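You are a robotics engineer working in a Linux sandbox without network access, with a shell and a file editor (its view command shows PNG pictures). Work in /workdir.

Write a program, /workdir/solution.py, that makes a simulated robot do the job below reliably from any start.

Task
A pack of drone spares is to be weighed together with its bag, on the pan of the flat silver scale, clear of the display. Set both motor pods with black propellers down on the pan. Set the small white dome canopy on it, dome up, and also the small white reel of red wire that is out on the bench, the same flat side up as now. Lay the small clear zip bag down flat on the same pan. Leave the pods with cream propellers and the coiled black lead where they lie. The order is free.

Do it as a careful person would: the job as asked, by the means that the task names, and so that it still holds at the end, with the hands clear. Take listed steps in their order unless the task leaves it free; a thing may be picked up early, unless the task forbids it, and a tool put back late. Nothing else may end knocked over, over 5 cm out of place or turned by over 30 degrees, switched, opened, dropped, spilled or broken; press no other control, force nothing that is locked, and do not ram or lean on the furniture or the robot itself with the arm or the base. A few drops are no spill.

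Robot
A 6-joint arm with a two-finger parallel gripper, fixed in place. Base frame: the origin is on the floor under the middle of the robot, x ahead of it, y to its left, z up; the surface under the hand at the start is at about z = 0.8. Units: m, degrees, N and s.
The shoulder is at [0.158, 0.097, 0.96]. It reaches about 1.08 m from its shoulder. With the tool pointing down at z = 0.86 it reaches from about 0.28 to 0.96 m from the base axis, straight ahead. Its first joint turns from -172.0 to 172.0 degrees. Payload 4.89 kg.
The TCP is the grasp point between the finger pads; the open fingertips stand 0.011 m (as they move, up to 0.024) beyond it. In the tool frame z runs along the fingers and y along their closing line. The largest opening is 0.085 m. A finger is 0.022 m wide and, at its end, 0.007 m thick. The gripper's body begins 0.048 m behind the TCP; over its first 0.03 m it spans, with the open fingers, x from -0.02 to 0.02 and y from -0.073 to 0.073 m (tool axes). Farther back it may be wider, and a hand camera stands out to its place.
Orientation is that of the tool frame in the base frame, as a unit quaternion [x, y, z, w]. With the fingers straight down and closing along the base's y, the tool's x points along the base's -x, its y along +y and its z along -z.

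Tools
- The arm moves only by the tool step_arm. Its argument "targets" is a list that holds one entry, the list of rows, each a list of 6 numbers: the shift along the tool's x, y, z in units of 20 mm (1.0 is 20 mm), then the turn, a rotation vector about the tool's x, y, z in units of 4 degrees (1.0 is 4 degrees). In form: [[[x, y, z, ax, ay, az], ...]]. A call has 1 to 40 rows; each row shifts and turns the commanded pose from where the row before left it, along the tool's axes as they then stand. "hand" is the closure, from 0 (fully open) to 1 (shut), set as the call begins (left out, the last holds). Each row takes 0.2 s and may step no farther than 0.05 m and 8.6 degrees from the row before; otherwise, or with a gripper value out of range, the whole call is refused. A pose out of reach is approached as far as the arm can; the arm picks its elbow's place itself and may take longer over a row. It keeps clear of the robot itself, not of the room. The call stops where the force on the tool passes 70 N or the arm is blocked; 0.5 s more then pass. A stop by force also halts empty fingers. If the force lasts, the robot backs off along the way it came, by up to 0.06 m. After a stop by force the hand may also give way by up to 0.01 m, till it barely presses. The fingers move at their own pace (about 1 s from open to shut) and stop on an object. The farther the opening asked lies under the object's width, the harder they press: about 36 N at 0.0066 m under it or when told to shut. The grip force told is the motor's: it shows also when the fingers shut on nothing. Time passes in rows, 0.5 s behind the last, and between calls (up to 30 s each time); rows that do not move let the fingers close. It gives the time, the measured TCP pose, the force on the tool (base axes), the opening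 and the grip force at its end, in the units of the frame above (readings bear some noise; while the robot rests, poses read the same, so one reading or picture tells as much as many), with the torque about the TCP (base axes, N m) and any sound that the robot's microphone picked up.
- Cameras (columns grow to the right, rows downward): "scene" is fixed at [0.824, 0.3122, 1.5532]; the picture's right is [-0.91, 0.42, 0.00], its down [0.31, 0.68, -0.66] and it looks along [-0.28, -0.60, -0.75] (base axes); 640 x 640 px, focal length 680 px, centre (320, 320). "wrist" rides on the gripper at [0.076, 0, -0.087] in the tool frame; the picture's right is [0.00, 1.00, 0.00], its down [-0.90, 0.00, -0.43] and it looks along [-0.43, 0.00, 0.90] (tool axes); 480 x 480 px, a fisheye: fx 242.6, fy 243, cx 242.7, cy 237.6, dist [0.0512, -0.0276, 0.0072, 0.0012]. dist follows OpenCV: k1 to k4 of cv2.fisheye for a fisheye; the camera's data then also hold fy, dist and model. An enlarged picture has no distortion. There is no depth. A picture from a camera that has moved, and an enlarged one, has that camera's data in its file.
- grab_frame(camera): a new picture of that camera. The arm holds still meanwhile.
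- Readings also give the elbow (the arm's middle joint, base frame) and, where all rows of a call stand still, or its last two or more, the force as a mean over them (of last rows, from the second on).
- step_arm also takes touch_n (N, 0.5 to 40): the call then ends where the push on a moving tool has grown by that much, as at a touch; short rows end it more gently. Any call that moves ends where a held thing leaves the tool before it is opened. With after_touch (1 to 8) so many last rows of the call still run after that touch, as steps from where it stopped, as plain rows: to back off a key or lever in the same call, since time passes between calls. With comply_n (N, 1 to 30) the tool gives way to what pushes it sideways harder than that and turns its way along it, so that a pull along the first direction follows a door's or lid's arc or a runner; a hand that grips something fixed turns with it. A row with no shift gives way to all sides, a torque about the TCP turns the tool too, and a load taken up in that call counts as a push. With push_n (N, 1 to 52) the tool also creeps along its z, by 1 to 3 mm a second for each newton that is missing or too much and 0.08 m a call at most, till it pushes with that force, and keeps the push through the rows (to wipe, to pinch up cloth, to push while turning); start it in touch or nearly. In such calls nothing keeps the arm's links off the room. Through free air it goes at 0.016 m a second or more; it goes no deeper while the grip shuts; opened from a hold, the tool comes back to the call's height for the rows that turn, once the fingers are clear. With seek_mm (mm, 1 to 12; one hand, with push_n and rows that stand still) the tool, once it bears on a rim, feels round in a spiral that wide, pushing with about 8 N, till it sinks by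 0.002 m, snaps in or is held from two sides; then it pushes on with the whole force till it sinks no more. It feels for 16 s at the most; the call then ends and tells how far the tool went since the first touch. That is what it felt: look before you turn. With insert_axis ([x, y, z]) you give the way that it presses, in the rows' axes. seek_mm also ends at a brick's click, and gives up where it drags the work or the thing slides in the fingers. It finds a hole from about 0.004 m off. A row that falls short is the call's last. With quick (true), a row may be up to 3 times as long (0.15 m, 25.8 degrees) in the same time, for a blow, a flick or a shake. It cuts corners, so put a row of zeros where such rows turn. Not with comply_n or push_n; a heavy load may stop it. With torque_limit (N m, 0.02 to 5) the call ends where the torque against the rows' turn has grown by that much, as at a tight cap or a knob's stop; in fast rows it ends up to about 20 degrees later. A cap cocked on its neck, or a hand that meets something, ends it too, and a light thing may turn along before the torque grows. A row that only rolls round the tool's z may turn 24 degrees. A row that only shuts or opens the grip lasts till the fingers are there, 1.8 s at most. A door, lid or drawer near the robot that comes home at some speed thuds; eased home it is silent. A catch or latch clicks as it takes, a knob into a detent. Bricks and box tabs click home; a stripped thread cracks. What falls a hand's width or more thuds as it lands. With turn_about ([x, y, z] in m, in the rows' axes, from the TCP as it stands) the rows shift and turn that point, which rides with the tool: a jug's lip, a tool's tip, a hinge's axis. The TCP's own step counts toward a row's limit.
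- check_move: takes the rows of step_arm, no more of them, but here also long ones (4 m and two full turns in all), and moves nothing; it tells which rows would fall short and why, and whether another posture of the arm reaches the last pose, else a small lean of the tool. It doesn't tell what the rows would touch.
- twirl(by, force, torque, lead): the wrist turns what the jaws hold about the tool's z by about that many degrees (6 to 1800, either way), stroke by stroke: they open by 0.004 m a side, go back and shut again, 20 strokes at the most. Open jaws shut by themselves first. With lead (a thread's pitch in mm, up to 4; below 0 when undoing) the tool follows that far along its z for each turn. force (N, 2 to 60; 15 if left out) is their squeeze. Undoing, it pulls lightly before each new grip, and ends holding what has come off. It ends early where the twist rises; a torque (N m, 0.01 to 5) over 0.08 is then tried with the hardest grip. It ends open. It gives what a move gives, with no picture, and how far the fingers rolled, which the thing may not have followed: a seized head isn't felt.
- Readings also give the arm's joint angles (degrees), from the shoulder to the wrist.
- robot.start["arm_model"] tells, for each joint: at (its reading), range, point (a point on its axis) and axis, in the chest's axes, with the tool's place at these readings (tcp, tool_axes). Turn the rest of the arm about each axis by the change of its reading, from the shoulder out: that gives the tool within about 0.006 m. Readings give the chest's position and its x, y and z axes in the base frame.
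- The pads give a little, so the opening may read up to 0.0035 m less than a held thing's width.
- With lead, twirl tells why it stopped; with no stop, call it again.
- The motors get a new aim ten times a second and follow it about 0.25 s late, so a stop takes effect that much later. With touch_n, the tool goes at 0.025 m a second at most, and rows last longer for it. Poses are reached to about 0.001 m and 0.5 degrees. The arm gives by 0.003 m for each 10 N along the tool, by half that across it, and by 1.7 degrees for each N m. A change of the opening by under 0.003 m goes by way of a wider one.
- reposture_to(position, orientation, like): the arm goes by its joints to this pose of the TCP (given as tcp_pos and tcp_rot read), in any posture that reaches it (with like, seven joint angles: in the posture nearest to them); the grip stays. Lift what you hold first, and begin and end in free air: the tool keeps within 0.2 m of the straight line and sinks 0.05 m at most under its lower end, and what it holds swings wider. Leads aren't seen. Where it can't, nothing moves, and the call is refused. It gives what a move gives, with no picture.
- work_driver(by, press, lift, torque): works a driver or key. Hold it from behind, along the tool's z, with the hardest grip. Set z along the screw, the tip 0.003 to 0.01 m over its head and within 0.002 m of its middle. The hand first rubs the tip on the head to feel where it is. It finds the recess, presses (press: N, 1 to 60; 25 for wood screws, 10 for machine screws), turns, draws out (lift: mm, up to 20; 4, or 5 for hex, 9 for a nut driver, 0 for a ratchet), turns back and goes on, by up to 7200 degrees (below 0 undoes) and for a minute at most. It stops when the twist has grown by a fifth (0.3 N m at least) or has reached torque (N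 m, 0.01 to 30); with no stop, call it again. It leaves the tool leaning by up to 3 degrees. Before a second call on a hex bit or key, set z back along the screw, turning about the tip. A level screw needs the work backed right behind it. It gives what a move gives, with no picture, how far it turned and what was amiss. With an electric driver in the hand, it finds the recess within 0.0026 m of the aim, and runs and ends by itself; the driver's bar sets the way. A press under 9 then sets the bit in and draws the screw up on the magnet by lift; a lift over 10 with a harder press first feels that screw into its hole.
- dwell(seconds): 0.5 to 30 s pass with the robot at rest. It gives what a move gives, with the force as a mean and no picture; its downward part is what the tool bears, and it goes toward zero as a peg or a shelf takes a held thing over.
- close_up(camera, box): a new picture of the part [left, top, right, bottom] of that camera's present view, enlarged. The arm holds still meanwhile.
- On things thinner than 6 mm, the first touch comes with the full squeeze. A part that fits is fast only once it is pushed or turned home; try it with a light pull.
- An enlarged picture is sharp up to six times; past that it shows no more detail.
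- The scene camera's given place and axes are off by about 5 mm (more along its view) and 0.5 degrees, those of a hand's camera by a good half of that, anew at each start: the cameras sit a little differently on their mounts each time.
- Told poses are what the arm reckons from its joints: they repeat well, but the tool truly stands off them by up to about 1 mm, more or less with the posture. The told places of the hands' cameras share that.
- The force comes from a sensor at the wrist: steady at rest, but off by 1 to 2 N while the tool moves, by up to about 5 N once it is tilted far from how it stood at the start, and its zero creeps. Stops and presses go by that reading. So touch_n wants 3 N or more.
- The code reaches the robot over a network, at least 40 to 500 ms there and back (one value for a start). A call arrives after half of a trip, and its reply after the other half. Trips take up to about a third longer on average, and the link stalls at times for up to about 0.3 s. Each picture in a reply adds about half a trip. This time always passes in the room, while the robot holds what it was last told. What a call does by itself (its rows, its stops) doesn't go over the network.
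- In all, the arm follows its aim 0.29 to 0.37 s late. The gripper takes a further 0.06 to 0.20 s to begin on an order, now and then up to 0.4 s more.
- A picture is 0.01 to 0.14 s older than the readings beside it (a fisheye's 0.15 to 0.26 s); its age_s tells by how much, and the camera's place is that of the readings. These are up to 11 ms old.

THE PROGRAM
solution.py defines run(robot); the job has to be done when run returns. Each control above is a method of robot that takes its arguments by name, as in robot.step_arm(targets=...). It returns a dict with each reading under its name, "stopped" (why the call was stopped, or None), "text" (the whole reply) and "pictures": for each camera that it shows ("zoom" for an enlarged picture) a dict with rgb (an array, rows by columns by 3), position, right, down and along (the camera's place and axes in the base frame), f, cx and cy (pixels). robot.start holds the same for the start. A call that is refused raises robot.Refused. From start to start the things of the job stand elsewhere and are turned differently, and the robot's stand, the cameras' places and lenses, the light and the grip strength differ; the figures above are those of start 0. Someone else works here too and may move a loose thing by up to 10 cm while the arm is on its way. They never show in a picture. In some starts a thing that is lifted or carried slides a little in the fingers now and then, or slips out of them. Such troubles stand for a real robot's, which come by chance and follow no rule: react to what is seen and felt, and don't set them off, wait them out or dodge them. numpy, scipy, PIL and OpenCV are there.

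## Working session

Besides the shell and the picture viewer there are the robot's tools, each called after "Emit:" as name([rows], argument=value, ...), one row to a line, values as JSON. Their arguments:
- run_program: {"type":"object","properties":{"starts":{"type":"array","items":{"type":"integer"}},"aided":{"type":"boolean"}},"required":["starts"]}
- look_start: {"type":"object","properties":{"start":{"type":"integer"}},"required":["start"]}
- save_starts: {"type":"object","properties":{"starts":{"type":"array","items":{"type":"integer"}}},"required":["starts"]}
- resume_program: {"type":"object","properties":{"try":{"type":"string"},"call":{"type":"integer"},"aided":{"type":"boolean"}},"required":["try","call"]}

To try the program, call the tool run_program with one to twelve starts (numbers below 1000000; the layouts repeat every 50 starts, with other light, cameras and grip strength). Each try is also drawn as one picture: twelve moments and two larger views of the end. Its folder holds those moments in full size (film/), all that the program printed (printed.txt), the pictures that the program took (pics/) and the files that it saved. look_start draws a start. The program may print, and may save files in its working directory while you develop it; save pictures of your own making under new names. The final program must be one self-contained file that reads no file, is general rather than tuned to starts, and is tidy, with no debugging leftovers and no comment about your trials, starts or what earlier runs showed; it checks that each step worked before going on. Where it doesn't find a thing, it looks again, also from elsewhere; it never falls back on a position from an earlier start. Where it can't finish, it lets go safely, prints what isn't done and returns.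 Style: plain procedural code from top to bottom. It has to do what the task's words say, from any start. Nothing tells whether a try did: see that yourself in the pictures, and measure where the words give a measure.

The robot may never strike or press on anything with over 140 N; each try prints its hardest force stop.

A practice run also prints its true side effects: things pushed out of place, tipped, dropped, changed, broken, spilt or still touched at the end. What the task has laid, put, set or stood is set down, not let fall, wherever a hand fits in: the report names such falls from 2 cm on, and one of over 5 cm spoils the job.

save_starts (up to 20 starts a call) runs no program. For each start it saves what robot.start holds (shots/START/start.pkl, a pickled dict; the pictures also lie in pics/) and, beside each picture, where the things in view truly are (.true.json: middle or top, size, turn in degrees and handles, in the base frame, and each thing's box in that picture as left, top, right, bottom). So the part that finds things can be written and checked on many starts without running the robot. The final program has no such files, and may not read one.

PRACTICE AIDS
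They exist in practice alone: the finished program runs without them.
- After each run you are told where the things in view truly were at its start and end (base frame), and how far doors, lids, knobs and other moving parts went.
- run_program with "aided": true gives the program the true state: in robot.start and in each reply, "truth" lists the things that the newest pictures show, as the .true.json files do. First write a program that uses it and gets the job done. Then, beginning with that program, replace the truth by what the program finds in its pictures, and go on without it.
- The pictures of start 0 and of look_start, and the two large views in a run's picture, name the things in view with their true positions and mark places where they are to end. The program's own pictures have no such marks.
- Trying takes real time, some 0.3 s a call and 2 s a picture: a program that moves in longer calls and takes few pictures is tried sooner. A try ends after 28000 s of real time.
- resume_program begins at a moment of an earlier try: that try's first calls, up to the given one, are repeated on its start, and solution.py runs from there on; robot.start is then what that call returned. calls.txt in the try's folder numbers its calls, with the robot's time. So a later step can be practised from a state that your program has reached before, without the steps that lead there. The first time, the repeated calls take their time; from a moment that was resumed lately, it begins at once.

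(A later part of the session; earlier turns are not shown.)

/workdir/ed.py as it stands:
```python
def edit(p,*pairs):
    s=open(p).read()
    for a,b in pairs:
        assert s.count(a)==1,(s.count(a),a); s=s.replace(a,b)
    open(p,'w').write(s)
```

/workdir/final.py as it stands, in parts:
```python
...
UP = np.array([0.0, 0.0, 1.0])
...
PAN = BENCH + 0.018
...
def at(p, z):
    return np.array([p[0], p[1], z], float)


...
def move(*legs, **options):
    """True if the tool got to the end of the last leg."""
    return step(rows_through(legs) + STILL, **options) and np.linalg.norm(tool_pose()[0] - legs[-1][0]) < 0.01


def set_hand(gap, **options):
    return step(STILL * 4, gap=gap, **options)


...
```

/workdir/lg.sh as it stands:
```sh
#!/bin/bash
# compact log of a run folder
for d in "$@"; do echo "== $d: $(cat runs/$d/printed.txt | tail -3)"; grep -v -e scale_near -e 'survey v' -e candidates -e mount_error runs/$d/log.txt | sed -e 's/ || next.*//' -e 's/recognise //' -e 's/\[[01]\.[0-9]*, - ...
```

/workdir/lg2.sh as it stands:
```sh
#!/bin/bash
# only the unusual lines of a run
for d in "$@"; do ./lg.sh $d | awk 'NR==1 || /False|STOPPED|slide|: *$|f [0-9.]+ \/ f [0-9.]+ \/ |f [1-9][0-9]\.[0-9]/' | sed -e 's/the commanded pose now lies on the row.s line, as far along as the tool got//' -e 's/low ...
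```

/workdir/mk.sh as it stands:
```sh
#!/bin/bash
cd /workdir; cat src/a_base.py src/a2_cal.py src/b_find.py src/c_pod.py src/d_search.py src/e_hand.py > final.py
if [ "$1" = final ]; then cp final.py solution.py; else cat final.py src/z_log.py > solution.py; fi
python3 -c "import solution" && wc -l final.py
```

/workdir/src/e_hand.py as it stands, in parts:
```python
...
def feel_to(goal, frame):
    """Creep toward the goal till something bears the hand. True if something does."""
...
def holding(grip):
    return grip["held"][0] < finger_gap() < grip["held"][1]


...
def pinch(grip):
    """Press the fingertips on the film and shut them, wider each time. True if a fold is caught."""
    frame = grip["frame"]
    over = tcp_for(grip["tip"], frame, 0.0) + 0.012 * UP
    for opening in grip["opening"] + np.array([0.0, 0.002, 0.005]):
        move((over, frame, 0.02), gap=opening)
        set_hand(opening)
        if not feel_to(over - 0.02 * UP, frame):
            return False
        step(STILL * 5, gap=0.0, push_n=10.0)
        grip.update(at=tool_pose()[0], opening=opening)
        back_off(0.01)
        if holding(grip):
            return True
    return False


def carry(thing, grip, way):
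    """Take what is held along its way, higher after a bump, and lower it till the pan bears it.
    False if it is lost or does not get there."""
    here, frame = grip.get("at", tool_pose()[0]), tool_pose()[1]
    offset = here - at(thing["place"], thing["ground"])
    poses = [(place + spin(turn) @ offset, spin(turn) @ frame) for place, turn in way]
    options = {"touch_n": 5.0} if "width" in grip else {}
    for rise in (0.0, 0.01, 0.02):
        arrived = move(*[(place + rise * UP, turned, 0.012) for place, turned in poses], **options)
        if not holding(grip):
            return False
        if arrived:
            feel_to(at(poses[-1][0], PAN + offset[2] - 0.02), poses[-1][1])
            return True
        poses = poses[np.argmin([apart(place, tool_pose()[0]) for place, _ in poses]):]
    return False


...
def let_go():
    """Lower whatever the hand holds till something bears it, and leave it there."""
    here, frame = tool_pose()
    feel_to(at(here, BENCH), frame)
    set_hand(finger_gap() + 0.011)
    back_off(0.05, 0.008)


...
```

Emit:
run_program(starts=[65,67,69,70,72,73,74], aided=true)

```text
start 65: the program ran to its end; ended at 506 s after 230 calls; force stops 0; side effects: none; picture: runs/020_start65/film.png
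truly, at the start (base frame, m): black anticlockwise motor pod middle [0.892, -0.076, 0.818], turned 178.0 degrees; bench scale pan top [0.628, -0.25, 0.818], turned -90.0 degrees; black anticlockwise motor pod middle [0.839, -0.034, 0.821], turned 87.0 degrees; drone canopy middle [0.868, -0.139, 0.809], turned -90.0 degrees; wire reel middle [0.669, -0.562, 0.811], turned -8.0 degrees; zip bag middle [0.616, -0.066, 0.804], its own corners [[0.572, -0.033, 0.805], [0.566, -0.091, 0.806], [0.66, -0.1, 0.804], [0.665, -0.042, 0.805]], 100% lying open; flight hub middle [0.8, 0.25, 0.809], turned -90.0 degrees; arm card middle [0.747, 0.034, 0.804], turned 177.0 degrees; guide cover middle [0.81, 0.04, 0.803], turned to -0.0 degrees (shut 0.0, open 178.0); build guide middle [0.81, 0.04, 0.802], turned -86.0 degrees; parts list middle [0.815, 0.039, 0.8], its own corners [[0.737, 0.087, 0.8], [0.744, -0.02, 0.8], [0.894, -0.01, 0.8], [0.886, 0.098, 0.8]], 100% lying open
truly, at the end (base frame, m): black anticlockwise motor pod middle [0.67, -0.295, 0.836], turned -86.0 degrees; bench scale pan top [0.628, -0.25, 0.818], turned -90.0 degrees; black anticlockwise motor pod middle [0.674, -0.222, 0.839], turned 52.0 degrees; drone canopy middle [0.645, -0.251, 0.827], turned -20.0 degrees; wire reel middle [0.582, -0.302, 0.829], turned -28.0 degrees; zip bag middle [0.583, -0.226, 0.824], its own corners [[0.56, -0.278, 0.826], [0.613, -0.267, 0.828], [0.608, -0.178, 0.82], [0.55, -0.184, 0.825]], 97% lying open; flight hub middle [0.8, 0.25, 0.809], turned -90.0 degrees; arm card middle [0.747, 0.034, 0.804], turned 177.0 degrees; guide cover middle [0.81, 0.04, 0.803], turned to -0.0 degrees (shut 0.0, open 178.0); build guide middle [0.81, 0.04, 0.802], turned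 -86.0 degrees; parts list middle [0.815, 0.039, 0.8], its own corners [[0.737, 0.087, 0.8], [0.744, -0.02, 0.8], [0.894, -0.01, 0.8], [0.886, 0.098, 0.8]], 100% lying open
truly, parts that move: guide cover turns from 0 (shut) to 178 (open) degrees: -0 at the start, -0 to -0 on the way, -0 at the end; bench scale tare button slides from 0 (shut) to 2 (open) mm: -0 at the start, -0 to -0 on the way, -0 at the end; propeller turns from 0 (shut) to 360 (open) degrees: 0 at the start, 0 to 1.6 on the way, 1.6 at the end; propeller turns from 0 (shut) to 360 (open) degrees: 0 at the start, 0 to 0 on the way, 0 at the end; propeller turns from 0 (shut) to 360 (open) degrees: 1.3 at the start, 1.3 to 1.3 on the way, 1.3 at the end; throttle dial turns from 0 (shut) to 120 (open) degrees: 0 at the start, 0 to 0 on the way, 0 at the end; charger mode slider slides from 0 (shut) to 32 (open) mm: 0 at the start, 0 to 0 on the way, 0 at the end; charger start key slides from 0 (shut) to 2 (open) mm: -0 at the start, -0 to -0 on the way, -0 at the end
All five things are on the pan.

start 67: the program ran to its end; ended at 431 s after 232 calls; force stops 0; side effects: none; picture: runs/020_start67/film.png
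truly, at the start (base frame, m): black anticlockwise motor pod middle [0.892, -0.076, 0.818], turned 178.0 degrees; bench scale pan top [0.628, -0.25, 0.818], turned -90.0 degrees; black anticlockwise motor pod middle [0.839, -0.034, 0.821], turned 87.0 degrees; drone canopy middle [0.868, -0.139, 0.809], turned -90.0 degrees; wire reel middle [0.658, -0.581, 0.811], turned 172.0 degrees; zip bag middle [0.616, -0.066, 0.804], its own corners [[0.572, -0.033, 0.805], [0.566, -0.091, 0.806], [0.66, -0.1, 0.804], [0.665, -0.042, 0.805]], 100% lying open; bench scale middle [0.61, -0.25, 0.809], turned -90.0 degrees; micro plug middle [0.728, -0.094, 0.802], turned -93.0 degrees; charging lead middle [0.757, -0.08, 0.801]; bench scale tare button middle [0.524, -0.305, 0.819], slid to -0.0 (shut 0.0, open 0.002); USB plug middle [0.768, -0.076, 0.803], turned -124.0 degrees; arm card middle [0.747, 0.034, 0.804], turned 177.0 degrees; white clockwise motor pod middle [0.828, -0.098, 0.816], turned -63.0 degrees; arm card middle [0.781, -0.225, 0.801], turned -88.0 degrees; guide cover middle [0.81, 0.04, 0.803], turned to -0.0 degrees (shut 0.0, open 178.0); build guide middle [0.81, 0.04, 0.802], turned -86.0 degrees
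truly, at the end (base frame, m): black anticlockwise motor pod middle [0.676, -0.294, 0.836], turned -86.0 degrees; bench scale pan top [0.628, -0.25, 0.818], turned -90.0 degrees; black anticlockwise motor pod middle [0.673, -0.223, 0.839], turned 50.0 degrees; drone canopy middle [0.646, -0.249, 0.827], turned -33.0 degrees; wire reel middle [0.583, -0.301, 0.829], turned -158.0 degrees; zip bag middle [0.589, -0.224, 0.824], its own corners [[0.563, -0.274, 0.826], [0.616, -0.266, 0.831], [0.617, -0.178, 0.82], [0.559, -0.18, 0.827]], 98% lying open; propeller middle [0.689, -0.211, 0.823], turned to -0.4 degrees (shut 0.0, open 360.0); bench scale middle [0.61, -0.25, 0.809], turned -90.0 degrees; micro plug middle [0.728, -0.094, 0.802], turned -93.0 degrees; charging lead middle [0.757, -0.08, 0.801]; bench scale tare button middle [0.524, -0.305, 0.819], slid to -0.0 (shut 0.0, open 0.002); USB plug middle [0.768, -0.076, 0.803], turned -124.0 degrees; arm card middle [0.747, 0.034, 0.804], turned 178.0 degrees; propeller middle [0.693, -0.285, 0.823], turned to -0.4 degrees (shut 0.0, open 360.0); white clockwise motor pod middle [0.828, -0.098, 0.816], turned -63.0 degrees; arm card middle [0.781, -0.225, 0.801], turned -88.0 degrees
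truly, parts that move: bench scale tare button slides from 0 (shut) to 2 (open) mm: -0 at the start, -0 to -0 on the way, -0 at the end; guide cover turns from 0 (shut) to 178 (open) degrees: -0 at the start, -0 to -0 on the way, -0 at the end; propeller turns from 0 (shut) to 360 (open) degrees: 1.3 at the start, -0.4 to 1.3 on the way, -0.4 at the end; propeller turns from 0 (shut) to 360 (open) degrees: 0 at the start, 0 to 0 on the way, 0 at the end; propeller turns from 0 (shut) to 360 (open) degrees: 1.3 at the start, 1.3 to 1.3 on the way, 1.3 at the end; propeller turns from 0 (shut) to 360 (open) degrees: 0 at the start, 0 to 0 on the way, 0 at the end; throttle dial turns from 0 (shut) to 120 (open) degrees: 0 at the start, 0 to 0 on the way, 0 at the end; charger mode slider slides from 0 (shut) to 32 (open) mm: 0 at the start, 0 to 0 on the way, 0 at the end
All five things are on the pan.

start 69: the program ran to its end; ended at 414 s after 232 calls; force stops 0; side effects: none; picture: runs/020_start69/film.png
truly, at the start (base frame, m): black anticlockwise motor pod middle [0.892, -0.126, 0.818], turned 178.0 degrees; bench scale pan top [0.628, -0.3, 0.818], turned -90.0 degrees; black anticlockwise motor pod middle [0.839, -0.084, 0.821], turned 87.0 degrees; drone canopy middle [0.868, -0.189, 0.809], turned -90.0 degrees; wire reel middle [0.491, -0.639, 0.811], turned 151.0 degrees; zip bag middle [0.617, -0.116, 0.804], its own corners [[0.572, -0.083, 0.805], [0.566, -0.141, 0.806], [0.66, -0.15, 0.804], [0.665, -0.092, 0.805]], 100% lying open; bench scale tare button middle [0.524, -0.355, 0.819], slid to -0.0 (shut 0.0, open 0.002); bench scale middle [0.61, -0.3, 0.809], turned -90.0 degrees
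truly, at the end (base frame, m): black anticlockwise motor pod middle [0.673, -0.346, 0.836], turned -86.0 degrees; bench scale pan top [0.628, -0.3, 0.818], turned -90.0 degrees; black anticlockwise motor pod middle [0.674, -0.271, 0.839], turned 51.0 degrees; drone canopy middle [0.641, -0.302, 0.827], turned -34.0 degrees; wire reel middle [0.583, -0.351, 0.829], turned -157.0 degrees; zip bag middle [0.587, -0.277, 0.825], its own corners [[0.564, -0.327, 0.828], [0.614, -0.316, 0.831], [0.613, -0.229, 0.819], [0.555, -0.233, 0.824]], 94% lying open; bench scale tare button middle [0.524, -0.355, 0.819], slid to -0.0 (shut 0.0, open 0.002); bench scale middle [0.61, -0.3, 0.809], turned -90.0 degrees; propeller middle [0.69, -0.337, 0.823], turned to 0.0 degrees (shut 0.0, open 360.0); propeller middle [0.69, -0.259, 0.823], turned to 0.0 degrees (shut 0.0, open 360.0)
truly, parts that move: bench scale tare button slides from 0 (shut) to 2 (open) mm: -0 at the start, -0 to -0 on the way, -0 at the end; guide cover turns from 0 (shut) to 178 (open) degrees: -0 at the start, -0 to -0 on the way, -0 at the end; propeller turns from 0 (shut) to 360 (open) degrees: 1.3 at the start, 0 to 1.3 on the way, 0 at the end; propeller turns from 0 (shut) to 360 (open) degrees: 0 at the start, 0 to 0 on the way, 0 at the end; propeller turns from 0 (shut) to 360 (open) degrees: 1.3 at the start, 1.3 to 1.6 on the way, 1.6 at the end; propeller turns from 0 (shut) to 360 (open) degrees: 0 at the start, 0 to 0 on the way, 0 at the end; throttle dial turns from 0 (shut) to 120 (open) degrees: 0 at the start, 0 to 0 on the way, 0 at the end; thrust stand switch turns from 0 (shut) to 24 (open) degrees: 0 at the start, 0 to 0 on the way, 0 at the end
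All five things are on the pan.

start 70: the program ran to its end; ended at 463 s after 232 calls; force stops 0; side effects: none; picture: runs/020_start70/film.png
truly, at the start (base frame, m): black anticlockwise motor pod middle [0.892, -0.076, 0.818], turned 178.0 degrees; bench scale pan top [0.628, -0.25, 0.818], turned -90.0 degrees; black anticlockwise motor pod middle [0.839, -0.034, 0.821], turned 87.0 degrees; drone canopy middle [0.868, -0.139, 0.809], turned -90.0 degrees; wire reel middle [0.577, -0.557, 0.811], turned 161.0 degrees; zip bag middle [0.616, -0.066, 0.804], its own corners [[0.572, -0.033, 0.805], [0.566, -0.091, 0.806], [0.66, -0.1, 0.804], [0.665, -0.042, 0.805]], 100% lying open; arm card middle [0.747, 0.034, 0.804], turned 177.0 degrees; micro plug middle [0.728, -0.094, 0.802], turned -93.0 degrees; guide cover middle [0.81, 0.04, 0.803], turned to -0.0 degrees (shut 0.0, open 178.0); build guide middle [0.81, 0.04, 0.802], turned -86.0 degrees; charging lead middle [0.757, -0.08, 0.801]; USB plug middle [0.768, -0.076, 0.803], turned -124.0 degrees; flight hub middle [0.8, 0.25, 0.809], turned -90.0 degrees; arm card middle [0.841, 0.031, 0.806], turned 180.0 degrees; arm card middle [0.847, 0.041, 0.804], turned -180.0 degrees; propeller middle [0.851, -0.016, 0.806], turned to 1.3 degrees (shut 0.0, open 360.0)
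truly, at the end (base frame, m): black anticlockwise motor pod middle [0.67, -0.293, 0.836], turned -86.0 degrees; bench scale pan top [0.628, -0.25, 0.818], turned -90.0 degrees; black anticlockwise motor pod middle [0.671, -0.222, 0.839], turned 51.0 degrees; drone canopy middle [0.644, -0.25, 0.827], turned -30.0 degrees; wire reel middle [0.58, -0.3, 0.829], turned -179.0 degrees; zip bag middle [0.584, -0.224, 0.824], its own corners [[0.56, -0.275, 0.827], [0.614, -0.266, 0.83], [0.609, -0.176, 0.82], [0.551, -0.182, 0.823]], 98% lying open; arm card middle [0.747, 0.034, 0.804], turned 177.0 degrees; micro plug middle [0.728, -0.094, 0.802], turned -93.0 degrees; guide cover middle [0.81, 0.04, 0.803], turned to -0.0 degrees (shut 0.0, open 178.0); build guide middle [0.81, 0.04, 0.802], turned -86.0 degrees; charging lead middle [0.757, -0.08, 0.801]; USB plug middle [0.768, -0.076, 0.803], turned -124.0 degrees; flight hub middle [0.8, 0.25, 0.809], turned -90.0 degrees; arm card middle [0.841, 0.031, 0.806], turned 180.0 degrees; arm card middle [0.847, 0.042, 0.804], turned -180.0 degrees; white clockwise motor pod middle [0.828, -0.098, 0.816], turned -63.0 degrees
truly, parts that move: guide cover turns from 0 (shut) to 178 (open) degrees: -0 at the start, -0 to -0 on the way, -0 at the end; propeller turns from 0 (shut) to 360 (open) degrees: 1.3 at the start, 0 to 2.1 on the way, 2.1 at the end; bench scale tare button slides from 0 (shut) to 2 (open) mm: -0 at the start, -0 to -0 on the way, -0 at the end; propeller turns from 0 (shut) to 360 (open) degrees: 0 at the start, 0 to 0 on the way, 0 at the end; propeller turns from 0 (shut) to 360 (open) degrees: 1.3 at the start, 1.3 to 1.3 on the way, 1.3 at the end; throttle dial turns from 0 (shut) to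 120 (open) degrees: 0 at the start, 0 to 0 on the way, 0 at the end; charger mode slider slides from 0 (shut) to 32 (open) mm: 0 at the start, 0 to 0 on the way, 0 at the end; charger start key slides from 0 (shut) to 2 (open) mm: -0 at the start, -0 to -0 on the way, -0 at the end
All five things are on the pan.

start 72: the program ran to its end; ended at 435 s after 265 calls; force stops 0; side effects: none; picture: runs/020_start72/film.png
truly, at the start (base frame, m): black anticlockwise motor pod middle [0.842, -0.026, 0.818], turned 178.0 degrees; bench scale pan top [0.578, -0.2, 0.818], turned -90.0 degrees; black anticlockwise motor pod middle [0.789, 0.016, 0.821], turned 87.0 degrees; drone canopy middle [0.818, -0.089, 0.809], turned -90.0 degrees; wire reel middle [0.459, -0.405, 0.811], turned -157.0 degrees; zip bag middle [0.567, -0.016, 0.804], its own corners [[0.522, 0.017, 0.805], [0.516, -0.041, 0.806], [0.61, -0.05, 0.804], [0.615, 0.008, 0.805]], 100% lying open; arm card middle [0.697, 0.084, 0.804], turned 177.0 degrees; charging lead middle [0.707, -0.03, 0.801]; USB plug middle [0.718, -0.026, 0.803], turned -124.0 degrees; guide cover middle [0.76, 0.09, 0.803], turned to -0.0 degrees (shut 0.0, open 178.0); build guide middle [0.76, 0.09, 0.802], turned -86.0 degrees; parts list middle [0.765, 0.089, 0.8], its own corners [[0.687, 0.137, 0.8], [0.694, 0.03, 0.8], [0.844, 0.04, 0.8], [0.836, 0.148, 0.8]], 100% lying open; propeller middle [0.786, -0.027, 0.821], turned to 0.0 degrees (shut 0.0, open 360.0); arm card middle [0.791, 0.081, 0.806], turned 180.0 degrees; white clockwise motor pod middle [0.778, -0.048, 0.816], turned -63.0 degrees; arm card middle [0.797, 0.091, 0.804], turned -180.0 degrees
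truly, at the end (base frame, m): black anticlockwise motor pod middle [0.621, -0.248, 0.836], turned -87.0 degrees; bench scale pan top [0.578, -0.2, 0.818], turned -90.0 degrees; black anticlockwise motor pod middle [0.623, -0.173, 0.839], turned 51.0 degrees; drone canopy middle [0.595, -0.202, 0.827], turned -32.0 degrees; wire reel middle [0.532, -0.251, 0.829], turned -136.0 degrees; zip bag middle [0.534, -0.177, 0.824], its own corners [[0.511, -0.228, 0.826], [0.563, -0.219, 0.83], [0.56, -0.13, 0.82], [0.502, -0.134, 0.825]], 97% lying open; arm card middle [0.697, 0.084, 0.804], turned 177.0 degrees; charging lead middle [0.707, -0.03, 0.801]; USB plug middle [0.718, -0.026, 0.803], turned -124.0 degrees; guide cover middle [0.76, 0.09, 0.803], turned to -0.0 degrees (shut 0.0, open 178.0); build guide middle [0.76, 0.09, 0.802], turned -86.0 degrees; parts list middle [0.765, 0.089, 0.8], its own corners [[0.687, 0.137, 0.8], [0.694, 0.03, 0.8], [0.844, 0.04, 0.8], [0.836, 0.148, 0.8]], 100% lying open; propeller middle [0.786, -0.027, 0.821], turned to 0.0 degrees (shut 0.0, open 360.0); arm card middle [0.791, 0.081, 0.806], turned 180.0 degrees; white clockwise motor pod middle [0.778, -0.048, 0.816], turned -63.0 degrees; arm card middle [0.797, 0.092, 0.804], turned -180.0 degrees
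truly, parts that move: guide cover turns from 0 (shut) to 178 (open) degrees: -0 at the start, -0 to -0 on the way, -0 at the end; propeller turns from 0 (shut) to 360 (open) degrees: 0 at the start, 0 to 1.3 on the way, 0 at the end; bench scale tare button slides from 0 (shut) to 2 (open) mm: -0 at the start, -0 to -0 on the way, -0 at the end; propeller turns from 0 (shut) to 360 (open) degrees: 0 at the start, 0 to 0 on the way, 0 at the end; propeller turns from 0 (shut) to 360 (open) degrees: 1.3 at the start, 1.3 to 1.3 on the way, 1.3 at the end; propeller turns from 0 (shut) to 360 (open) degrees: 0 at the start, 0 to 0 on the way, 0 at the end; propeller turns from 0 (shut) to 360 (open) degrees: 0 at the start, 0 to 0 on the way, 0 at the end; charger mode slider slides from 0 (shut) to 32 (open) mm: 0 at the start, 0 to 0 on the way, 0 at the end
All five things are on the pan.

start 73: the program ran to its end; ended at 445 s after 232 calls; force stops 0; side effects: none; picture: runs/020_start73/film.png
truly, at the start (base frame, m): black anticlockwise motor pod middle [0.892, -0.026, 0.818], turned 178.0 degrees; bench scale pan top [0.628, -0.2, 0.818], turned -90.0 degrees; black anticlockwise motor pod middle [0.839, 0.016, 0.821], turned 87.0 degrees; drone canopy middle [0.868, -0.089, 0.809], turned -90.0 degrees; wire reel middle [0.509, -0.538, 0.811], turned -158.0 degrees; zip bag middle [0.617, -0.016, 0.804], its own corners [[0.572, 0.017, 0.805], [0.566, -0.041, 0.806], [0.66, -0.05, 0.804], [0.665, 0.008, 0.805]], 100% lying open; arm card middle [0.747, 0.084, 0.804], turned 177.0 degrees; charging lead middle [0.757, -0.03, 0.801]; USB plug middle [0.768, -0.026, 0.803], turned -124.0 degrees; bench scale middle [0.61, -0.2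, 0.809], turned -90.0 degrees; guide cover middle [0.81, 0.091, 0.803], turned to -0.0 degrees (shut 0.0, open 178.0); build guide middle [0.81, 0.091, 0.802], turned -86.0 degrees; white clockwise motor pod middle [0.828, -0.048, 0.816], turned -63.0 degrees; propeller middle [0.836, -0.027, 0.821], turned to 0.0 degrees (shut 0.0, open 360.0); parts list middle [0.815, 0.089, 0.8], its own corners [[0.737, 0.138, 0.8], [0.744, 0.03, 0.8], [0.894, 0.041, 0.8], [0.886, 0.148, 0.8]], 100% lying open; bench scale tare button middle [0.524, -0.255, 0.819], slid to -0.0 (shut 0.0, open 0.002)
truly, at the end (base frame, m): black anticlockwise motor pod middle [0.672, -0.243, 0.836], turned -86.0 degrees; bench scale pan top [0.628, -0.2, 0.818], turned -90.0 degrees; black anticlockwise motor pod middle [0.674, -0.171, 0.839], turned 51.0 degrees; drone canopy middle [0.647, -0.199, 0.827], turned -33.0 degrees; wire reel middle [0.583, -0.251, 0.829], turned -178.0 degrees; zip bag middle [0.59, -0.172, 0.824], its own corners [[0.562, -0.22, 0.826], [0.616, -0.215, 0.833], [0.619, -0.126, 0.82], [0.561, -0.126, 0.825]], 97% lying open; arm card middle [0.747, 0.084, 0.804], turned 178.0 degrees; propeller middle [0.69, -0.159, 0.823], turned to -0.5 degrees (shut 0.0, open 360.0); charging lead middle [0.757, -0.03, 0.801]; USB plug middle [0.768, -0.026, 0.803], turned -124.0 degrees; bench scale middle [0.61, -0.2, 0.809], turned -90.0 degrees; guide cover middle [0.81, 0.091, 0.803], turned to -0.0 degrees (shut 0.0, open 178.0); build guide middle [0.81, 0.091, 0.802], turned -86.0 degrees; white clockwise motor pod middle [0.828, -0.048, 0.816], turned -63.0 degrees; propeller middle [0.836, -0.027, 0.821], turned to 0.0 degrees (shut 0.0, open 360.0); parts list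 middle [0.815, 0.089, 0.8], its own corners [[0.737, 0.138, 0.8], [0.744, 0.03, 0.8], [0.894, 0.041, 0.8], [0.886, 0.148, 0.8]], 100% lying open
truly, parts that move: guide cover turns from 0 (shut) to 178 (open) degrees: -0 at the start, -0 to -0 on the way, -0 at the end; propeller turns from 0 (shut) to 360 (open) degrees: 0 at the start, 0 to 0 on the way, -0 at the end; bench scale tare button slides from 0 (shut) to 2 (open) mm: -0 at the start, -0 to -0 on the way, -0 at the end; propeller turns from 0 (shut) to 360 (open) degrees: 0 at the start, 0 to 0 on the way, 0 at the end; propeller turns from 0 (shut) to 360 (open) degrees: 1.3 at the start, 1.3 to 1.3 on the way, 1.3 at the end; propeller turns from 0 (shut) to 360 (open) degrees: 0 at the start, 0 to 0 on the way, 0 at the end; propeller turns from 0 (shut) to 360 (open) degrees: 0 at the start, 0 to 0 on the way, 0 at the end; charger mode slider slides from 0 (shut) to 32 (open) mm: 0 at the start, 0 to 0 on the way, 0 at the end
All five things are on the pan.

start 74: the program ran to its end; ended at 496 s after 248 calls; force stops 0; side effects: none; picture: runs/020_start74/film.png
truly, at the start (base frame, m): black anticlockwise motor pod middle [0.842, -0.076, 0.818], turned 178.0 degrees; bench scale pan top [0.578, -0.25, 0.818], turned -90.0 degrees; black anticlockwise motor pod middle [0.789, -0.034, 0.821], turned 87.0 degrees; drone canopy middle [0.818, -0.139, 0.809], turned -90.0 degrees; wire reel middle [0.472, -0.627, 0.811], turned -52.0 degrees; zip bag middle [0.566, -0.066, 0.804], its own corners [[0.522, -0.033, 0.805], [0.516, -0.091, 0.806], [0.61, -0.1, 0.804], [0.615, -0.042, 0.805]], 100% lying open; charging lead middle [0.707, -0.08, 0.801]; USB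 plug middle [0.718, -0.076, 0.803], turned -124.0 degrees; bench scale middle [0.56, -0.25, 0.809], turned -90.0 degrees; white clockwise motor pod middle [0.778, -0.098, 0.816], turned -63.0 degrees; arm card middle [0.731, -0.225, 0.801], turned -88.0 degrees; arm card middle [0.697, 0.034, 0.804], turned 177.0 degrees; propeller middle [0.801, -0.016, 0.806], turned to 1.3 degrees (shut 0.0, open 360.0); bench scale tare button middle [0.474, -0.305, 0.819], slid to -0.0 (shut 0.0, open 0.002); guide cover middle [0.76, 0.04, 0.803], turned to -0.0 degrees (shut 0.0, open 178.0); build guide middle [0.76, 0.04, 0.802], turned -86.0 degrees
truly, at the end (base frame, m): black anticlockwise motor pod middle [0.623, -0.294, 0.836], turned -86.0 degrees; bench scale pan top [0.578, -0.25, 0.818], turned -90.0 degrees; black anticlockwise motor pod middle [0.625, -0.221, 0.839], turned 51.0 degrees; drone canopy middle [0.596, -0.249, 0.827], turned -34.0 degrees; wire reel middle [0.533, -0.302, 0.829], turned -28.0 degrees; zip bag middle [0.539, -0.224, 0.823], its own corners [[0.509, -0.272, 0.827], [0.562, -0.267, 0.838], [0.569, -0.179, 0.82], [0.511, -0.178, 0.821]], 97% lying open; propeller middle [0.641, -0.208, 0.823], turned to -0.4 degrees (shut 0.0, open 360.0); charging lead middle [0.707, -0.08, 0.801]; USB plug middle [0.718, -0.076, 0.803], turned -124.0 degrees; bench scale middle [0.56, -0.25, 0.809], turned -90.0 degrees; propeller middle [0.64, -0.286, 0.823], turned to -0.0 degrees (shut 0.0, open 360.0); white clockwise motor pod middle [0.778, -0.098, 0.816], turned -63.0 degrees; propeller middle [0.786, -0.077, 0.821], turned to 0.0 degrees (shut 0.0, open 360.0); arm card middle [0.731, -0.225, 0.801], turned -88.0 degrees; arm card middle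 [0.697, 0.034, 0.804], turned 178.0 degrees; bench scale tare button middle [0.474, -0.305, 0.819], slid to -0.0 (shut 0.0, open 0.002)
truly, parts that move: propeller turns from 0 (shut) to 360 (open) degrees: 1.3 at the start, 0 to 1.3 on the way, -0 at the end; bench scale tare button slides from 0 (shut) to 2 (open) mm: -0 at the start, -0 to -0 on the way, -0 at the end; guide cover turns from 0 (shut) to 178 (open) degrees: -0 at the start, -0 to -0 on the way, -0 at the end; propeller turns from 0 (shut) to 360 (open) degrees: 0 at the start, 0 to 0 on the way, 0 at the end; propeller turns from 0 (shut) to 360 (open) degrees: 1.3 at the start, 1.3 to 1.3 on the way, 1.3 at the end; propeller turns from 0 (shut) to 360 (open) degrees: 0 at the start, 0 to 0 on the way, 0 at the end; propeller turns from 0 (shut) to 360 (open) degrees: 0 at the start, 0 to 0 on the way, 0 at the end; throttle dial turns from 0 (shut) to 120 (open) degrees: 0 at the start, 0 to 0 on the way, 0 at the end
All five things are on the pan.
```

```bash
cd /workdir && ./lg2.sh $(ls runs | grep ^020)
```

```text
== 020_start65: All five things are on the pan.
[ 67.3] v02 zip bag: fit 0.66 like 0.97 pan [-12, 184] yaw -5.6 /  yaw -51 lean 0 turn 96 / f 9.2 / pinch gap 0.0017 grip 4 / f 20.0 / carry gap 0.0017 grip 4 / transfer zip bag [0.583, -0.226, 0.824] (0.97, 0.832)
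[165.1] /  yaw -70 lean 0 turn -20 / f 3.8 / close_on gap 0.0432 grip 27 / f 25.7 / carry gap 0.0432 grip 28 / transfer wire reel [0.582, -0.302, 0.829] 0
[263.3] /  yaw -70 lean 0 turn 70 / f 3.7 / close_on gap 0.0468 grip 25 / f 19.9 / carry gap 0.0468 grip 25 / transfer drone can [0.645, -0.251, 0.827] 0
[335.2] v10 black pod: fit 0.77 like 0.96 pan [272, 176] hd -97 up [0.78, -0.62, -0.1] /  yaw -7 lean 6 turn 97 / nf -1.1 / close_on gap 0.0029 grip 23 / f 18.7 / carry gap 0.0031 grip 23 / transfer black ant [0.67, -0.295, 0.836] 95 ; black ant [0.839, -0.034, 0.821] 91
[403.6] v12 black pod: fit 0.81 like 0.93 pan [204, 227] hd 19 up [0.74, -0.67, -0.05] /  yaw -71 lean 3 turn -19 / nf 1.3 / close_on gap 0.0031 grip 23 / f 22.2 / carry gap 0.0031 grip 24 / transfer black ant [0.67, -0.295, 0.836] 95 ; black ant [0.674, -0.222, 0.839] 95
== 020_start67: All five things are on the pan.
[ 54.0] v02 zip bag: fit 0.68 like 0.97 pan [-12, 185] yaw -5.6 /  yaw -51 lean 0 turn 95 / f 8.9 / pinch gap 0.0016 grip 1 / f 20.2 / carry gap 0.0016 grip 0 / transfer zip bag [0.589, -0.224, 0.824] (0.98, 0.831)
[136.2] /  yaw 60 lean 0 turn 30 / f 3.0 / close_on gap 0.0432 grip 27 / f 19.9 / carry gap 0.0432 grip 28 / transfer wire reel [0.583, -0.301, 0.829] 0
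[221.6] /  yaw -60 lean 0 turn 60 / f 3.3 / close_on gap 0.0456 grip 28 / f 19.8 / carry gap 0.0456 grip 27 / transfer drone can [0.646, -0.249, 0.827] 0
[284.9] v10 black pod: fit 0.80 like 0.93 pan [272, 178] hd -97 up [0.79, -0.61, -0.08] /  yaw -7 lean 5 turn 97 / nf -1.0 / close_on gap 0.0032 grip 23 / f 20.1 / carry gap 0.0028 grip 23 / transfer black ant [0.676, -0.294, 0.836] 95 ; black ant [0.839, -0.034, 0.821] 91
[344.2] v12 black pod: fit 0.82 like 0.96 pan [205, 228] hd 18 up [0.75, -0.66, -0.03] /  yaw -72 lean 2 turn -18 / nf -1.3 / close_on gap 0.0028 grip 24 / f 20.2 / carry gap 0.0028 grip 23 / transfer black ant [0.676, -0.294, 0.836] 95 ; black ant [0.673, -0.223, 0.839] 95
== 020_start69: All five things are on the pan.
[ 54.8] v02 zip bag: fit 0.67 like 0.97 pan [-13, 184] yaw -5.7 /  yaw -51 lean 0 turn 95 / f 9.1 / pinch gap 0.0013 grip 44 / f 20.1 / carry gap 0.0013 grip 44 / transfer zip bag [0.587, -0.277, 0.825] (0.94, 0.835)
[132.5] /  yaw 40 lean 0 turn 50 / f 3.5 / close_on gap 0.0432 grip 43 / f 20.1 / carry gap 0.0432 grip 43 / transfer wire reel [0.583, -0.351, 0.829] 0
[213.7] /  yaw -70 lean 0 turn 70 / f 3.6 / close_on gap 0.0469 grip 36 / f 21.1 / carry gap 0.0446 grip 43 / transfer drone can [0.641, -0.302, 0.827] 0
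[277.3] v10 black pod: fit 0.81 like 0.97 pan [272, 176] hd -96 up [0.79, -0.6, -0.11] /  yaw -7 lean 7 turn 96 / nf 1.0 / close_on gap 0.0026 grip 38 / f 19.5 / carry gap 0.0026 grip 38 / transfer black ant [0.673, -0.346, 0.836] 95 ; black ant [0.839, -0.084, 0.821] 91
[332.1] v12 black pod: fit 0.82 like 1.00 pan [204, 228] hd 18 up [0.74, -0.67, -0.04] /  yaw -72 lean 2 turn -18 / nf -1.0 / close_on gap 0.0033 grip 38 / f 19.3 / carry gap 0.0033 grip 39 / transfer black ant [0.673, -0.346, 0.836] 95 ; black ant [0.674, -0.271, 0.839] 95
== 020_start70: All five things are on the pan.
[ 59.6] v02 zip bag: fit 0.68 like 0.98 pan [-12, 184] yaw -5.4 /  yaw -50 lean 0 turn 95 / f 9.2 / pinch gap 0.0016 grip 2 / f 19.9 / carry gap 0.0016 grip 1 / transfer zip bag [0.584, -0.224, 0.824] (0.98, 0.834)
[148.7] /  yaw 70 lean 0 turn 20 / f 3.6 / close_on gap 0.0436 grip 29 / f 19.9 / carry gap 0.0436 grip 29 / transfer wire reel [0.58, -0.3, 0.829] 0
[239.7] /  yaw -60 lean 0 turn 60 / f 3.6 / close_on gap 0.0460 grip 30 / f 19.9 / carry gap 0.0460 grip 29 / transfer drone can [0.644, -0.25, 0.827] 0
[306.1] v10 black pod: fit 0.73 like 0.89 pan [273, 176] hd -97 up [0.78, -0.62, -0.08] | fit 0.65 like 0.78 pan [206, 227] hd 16 up [0.82, -0.58, 0.02] /  yaw -8 lean 5 turn 97 / nf -1.2 / close_on gap 0.0032 grip 25 / f 18.8 / carry gap 0.0032 grip 25 / transfer black ant [0.67, -0.293, 0.836] 95 ; black ant [0.839, -0.034, 0.
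[369.8] v12 black pod: fit 0.76 like 0.93 pan [205, 227] hd 18 up [0.75, -0.66, -0.03] /  yaw -72 lean 2 turn -18 / nf 0.9 / close_on gap 0.0032 grip 25 / f 18.8 / carry gap 0.0032 grip 26 / transfer black ant [0.67, -0.293, 0.836] 95 ; black ant [0.671, -0.222, 0.839] 95
== 020_start72: All five things are on the pan.
[ 50.8] v02 zip bag: fit 0.65 like 0.98 pan [-12, 184] yaw -5.0 /  yaw -50 lean 0 turn 95 / f 9.2 / pinch gap 0.0011 grip 40 / f 20.1 / carry gap 0.0008 grip 40 / transfer zip bag [0.534, -0.177, 0.824] (0.97, 0.832)
[120.1] /  yaw 70 lean 0 turn 20 / f 3.7 / close_on gap 0.0433 grip 31 / f 20.0 / carry gap 0.0433 grip 31 / transfer wire reel [0.532, -0.251, 0.829] 0
[191.9] /  yaw -70 lean 0 turn 70 / f 22.0 / close_on False gap 0.0574 grip 0 / transfer drone can [0.848, -0.083, 0.809] 0
[237.2] /  yaw -60 lean 0 turn 60 / f 3.9 / close_on gap 0.0456 grip 31 / f 19.7 / carry gap 0.0456 grip 31 / transfer drone can [0.595, -0.202, 0.827] 0
[300.4] v13 black pod: fit 0.75 like 0.87 pan [273, 175] hd -98 up [0.77, -0.64, -0.05] /  yaw -8 lean 4 turn 98 / nf -0.2 / close_on gap 0.0030 grip 35 / f 19.0 / carry gap 0.0030 grip 34 / transfer black ant [0.621, -0.248, 0.836] 95 ; black ant [0.789, 0.016, 0.821] 91
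[355.8] v15 black pod: fit 0.76 like 0.97 pan [204, 227] hd 20 up [0.75, -0.66, -0.03] /  yaw -70 lean 2 turn -20 / nf 0.9 / close_on gap 0.0030 grip 35 / f 19.4 / carry gap 0.0030 grip 35 / transfer black ant [0.621, -0.248, 0.836] 95 ; black ant [0.623, -0.173, 0.839] 95
== 020_start73: All five things are on the pan.
[ 57.9] v02 zip bag: fit 0.66 like 0.97 pan [-12, 184] yaw -5.3 /  yaw -50 lean 0 turn 95 / f 9.3 / pinch gap 0.0017 grip 3 / f 20.1 / carry gap 0.0012 grip 2 / transfer zip bag [0.59, -0.172, 0.824] (0.97, 0.833)
[144.7] /  yaw -70 lean 0 turn -20 / f 3.7 / close_on gap 0.0435 grip 28 / f 20.1 / carry gap 0.0435 grip 27 / transfer wire reel [0.583, -0.251, 0.829] 0
[232.0] /  yaw -60 lean 0 turn 60 / f 3.9 / close_on gap 0.0455 grip 28 / f 19.8 / carry gap 0.0455 grip 27 / transfer drone can [0.647, -0.199, 0.827] 0
[297.8] v10 black pod: fit 0.71 like 0.93 pan [272, 176] hd -97 up [0.76, -0.64, -0.1] /  yaw -7 lean 6 turn 97 / nf -0.4 / close_on gap 0.0032 grip 24 / f 18.5 / carry gap 0.0032 grip 23 / transfer black ant [0.672, -0.243, 0.836] 95 ; black ant [0.839, 0.016, 0.821] 91
[355.3] v12 black pod: fit 0.73 like 0.93 pan [204, 228] hd 17 up [0.74, -0.67, -0.03] /  yaw -73 lean 2 turn -17 / nf -0.5 / close_on gap 0.0032 grip 23 / f 19.2 / carry gap 0.0032 grip 23 / transfer black ant [0.672, -0.243, 0.836] 95 ; black ant [0.674, -0.171, 0.839] 95
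== 020_start74: All five things are on the pan.
[ 61.9] v02 zip bag: fit 0.69 like 0.96 pan [-11, 184] yaw -5.2 /  yaw -50 lean 0 turn 95 / f 9.1 / pinch gap 0.0013 grip 29 / carry False gap 0.0005 grip 29 / transfer zip bag [0.541, -0.229, 0.825] (0.97, 0.833)
[108.4] v04 zip bag: fit 0.60 like 0.88 pan [-13, 4] yaw 85.7 / f 4.4 / slide_bag done / transfer zip bag [0.539, -0.224, 0.823] (0.96, 0.838)
[177.7] /  yaw 70 lean 0 turn 20 / f 3.4 / close_on gap 0.0432 grip 28 / f 21.4 / carry gap 0.0432 grip 28 / transfer wire reel [0.533, -0.302, 0.829] 0
[271.6] /  yaw -60 lean 0 turn 60 / f 3.4 / close_on gap 0.0455 grip 28 / f 19.9 / carry gap 0.0455 grip 28 / transfer drone can [0.596, -0.249, 0.827] 0
[339.9] v12 black pod: fit 0.78 like 0.96 pan [273, 175] hd -98 up [0.78, -0.62, -0.07] | fit 0.79 like 0.91 pan [205, 226] hd 20 up [0.77, -0.64, -0.04] /  yaw -8 lean 5 turn 98 / nf -0.4 / close_on gap 0.0031 grip 24 / f 20.5 / carry gap 0.0029 grip 24 / transfer black ant [0.623, -0.294, 0.836] 95 ; black ant [0.789, -0.034, 
[402.4] v14 black pod: fit 0.81 like 0.96 pan [206, 227] hd 18 up [0.75, -0.67, -0.02] /  yaw -72 lean 1 turn -18 / nf 1.1 / close_on gap 0.0031 grip 24 / f 22.3 / carry gap 0.0031 grip 24 / transfer black ant [0.623, -0.294, 0.836] 95 ; black ant [0.625, -0.221, 0.839] 95
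```

```bash
cd /workdir && python3 - <<'EOF'
from ed import edit
edit('src/e_hand.py',('''        arrived = move(*[(place + rise * UP, turned, 0.012) for place, turned in poses], **options)
        if not holding(grip):
            return False
        if arrived:
            feel_to(at(poses[-1][0], PAN + offset[2] - 0.02), poses[-1][1])
            return True
''','''        if move(*[(place + rise * UP, turned, 0.012) for place, turned in poses], **options):
            return feel_to(at(poses[-1][0], PAN + offset[2] - 0.02), poses[-1][1])
        if not holding(grip):
            break
'''),('''    if holding(grip):
        let_go()
    return here''','''    if holding(grip):
        let_go()
    else:
        set_hand(grip["opening"])
    return here'''))
edit('lg2.sh',('|f [1-9][0-9]\\.[0-9]/','|f (2[4-9]|[3-9][0-9])\\.[0-9]/'))
EOF
./mk.sh; ./lg2.sh 020_start73 020_start65; sed -n '/^def feel_to/,/^def holding/p' src/e_hand.py
```

```text
1083 final.py
== 020_start73: All five things are on the pan.
== 020_start65: All five things are on the pan.
[165.1] /  yaw -70 lean 0 turn -20 / f 3.8 / close_on gap 0.0432 grip 27 / f 25.7 / carry gap 0.0432 grip 28 / transfer wire reel [0.582, -0.302, 0.829] 0
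def feel_to(goal, frame):
    """Creep toward the goal till something bears the hand. True if something does."""
    for _ in range(4):
        before = tool_pose()[0]
        if step(rows_through([(goal, frame, 0.003)]), touch_n=3.0):
            return False
        if np.linalg.norm(tool_pose()[0] - before) < 0.002:
            break
    return True


def holding(grip):
```

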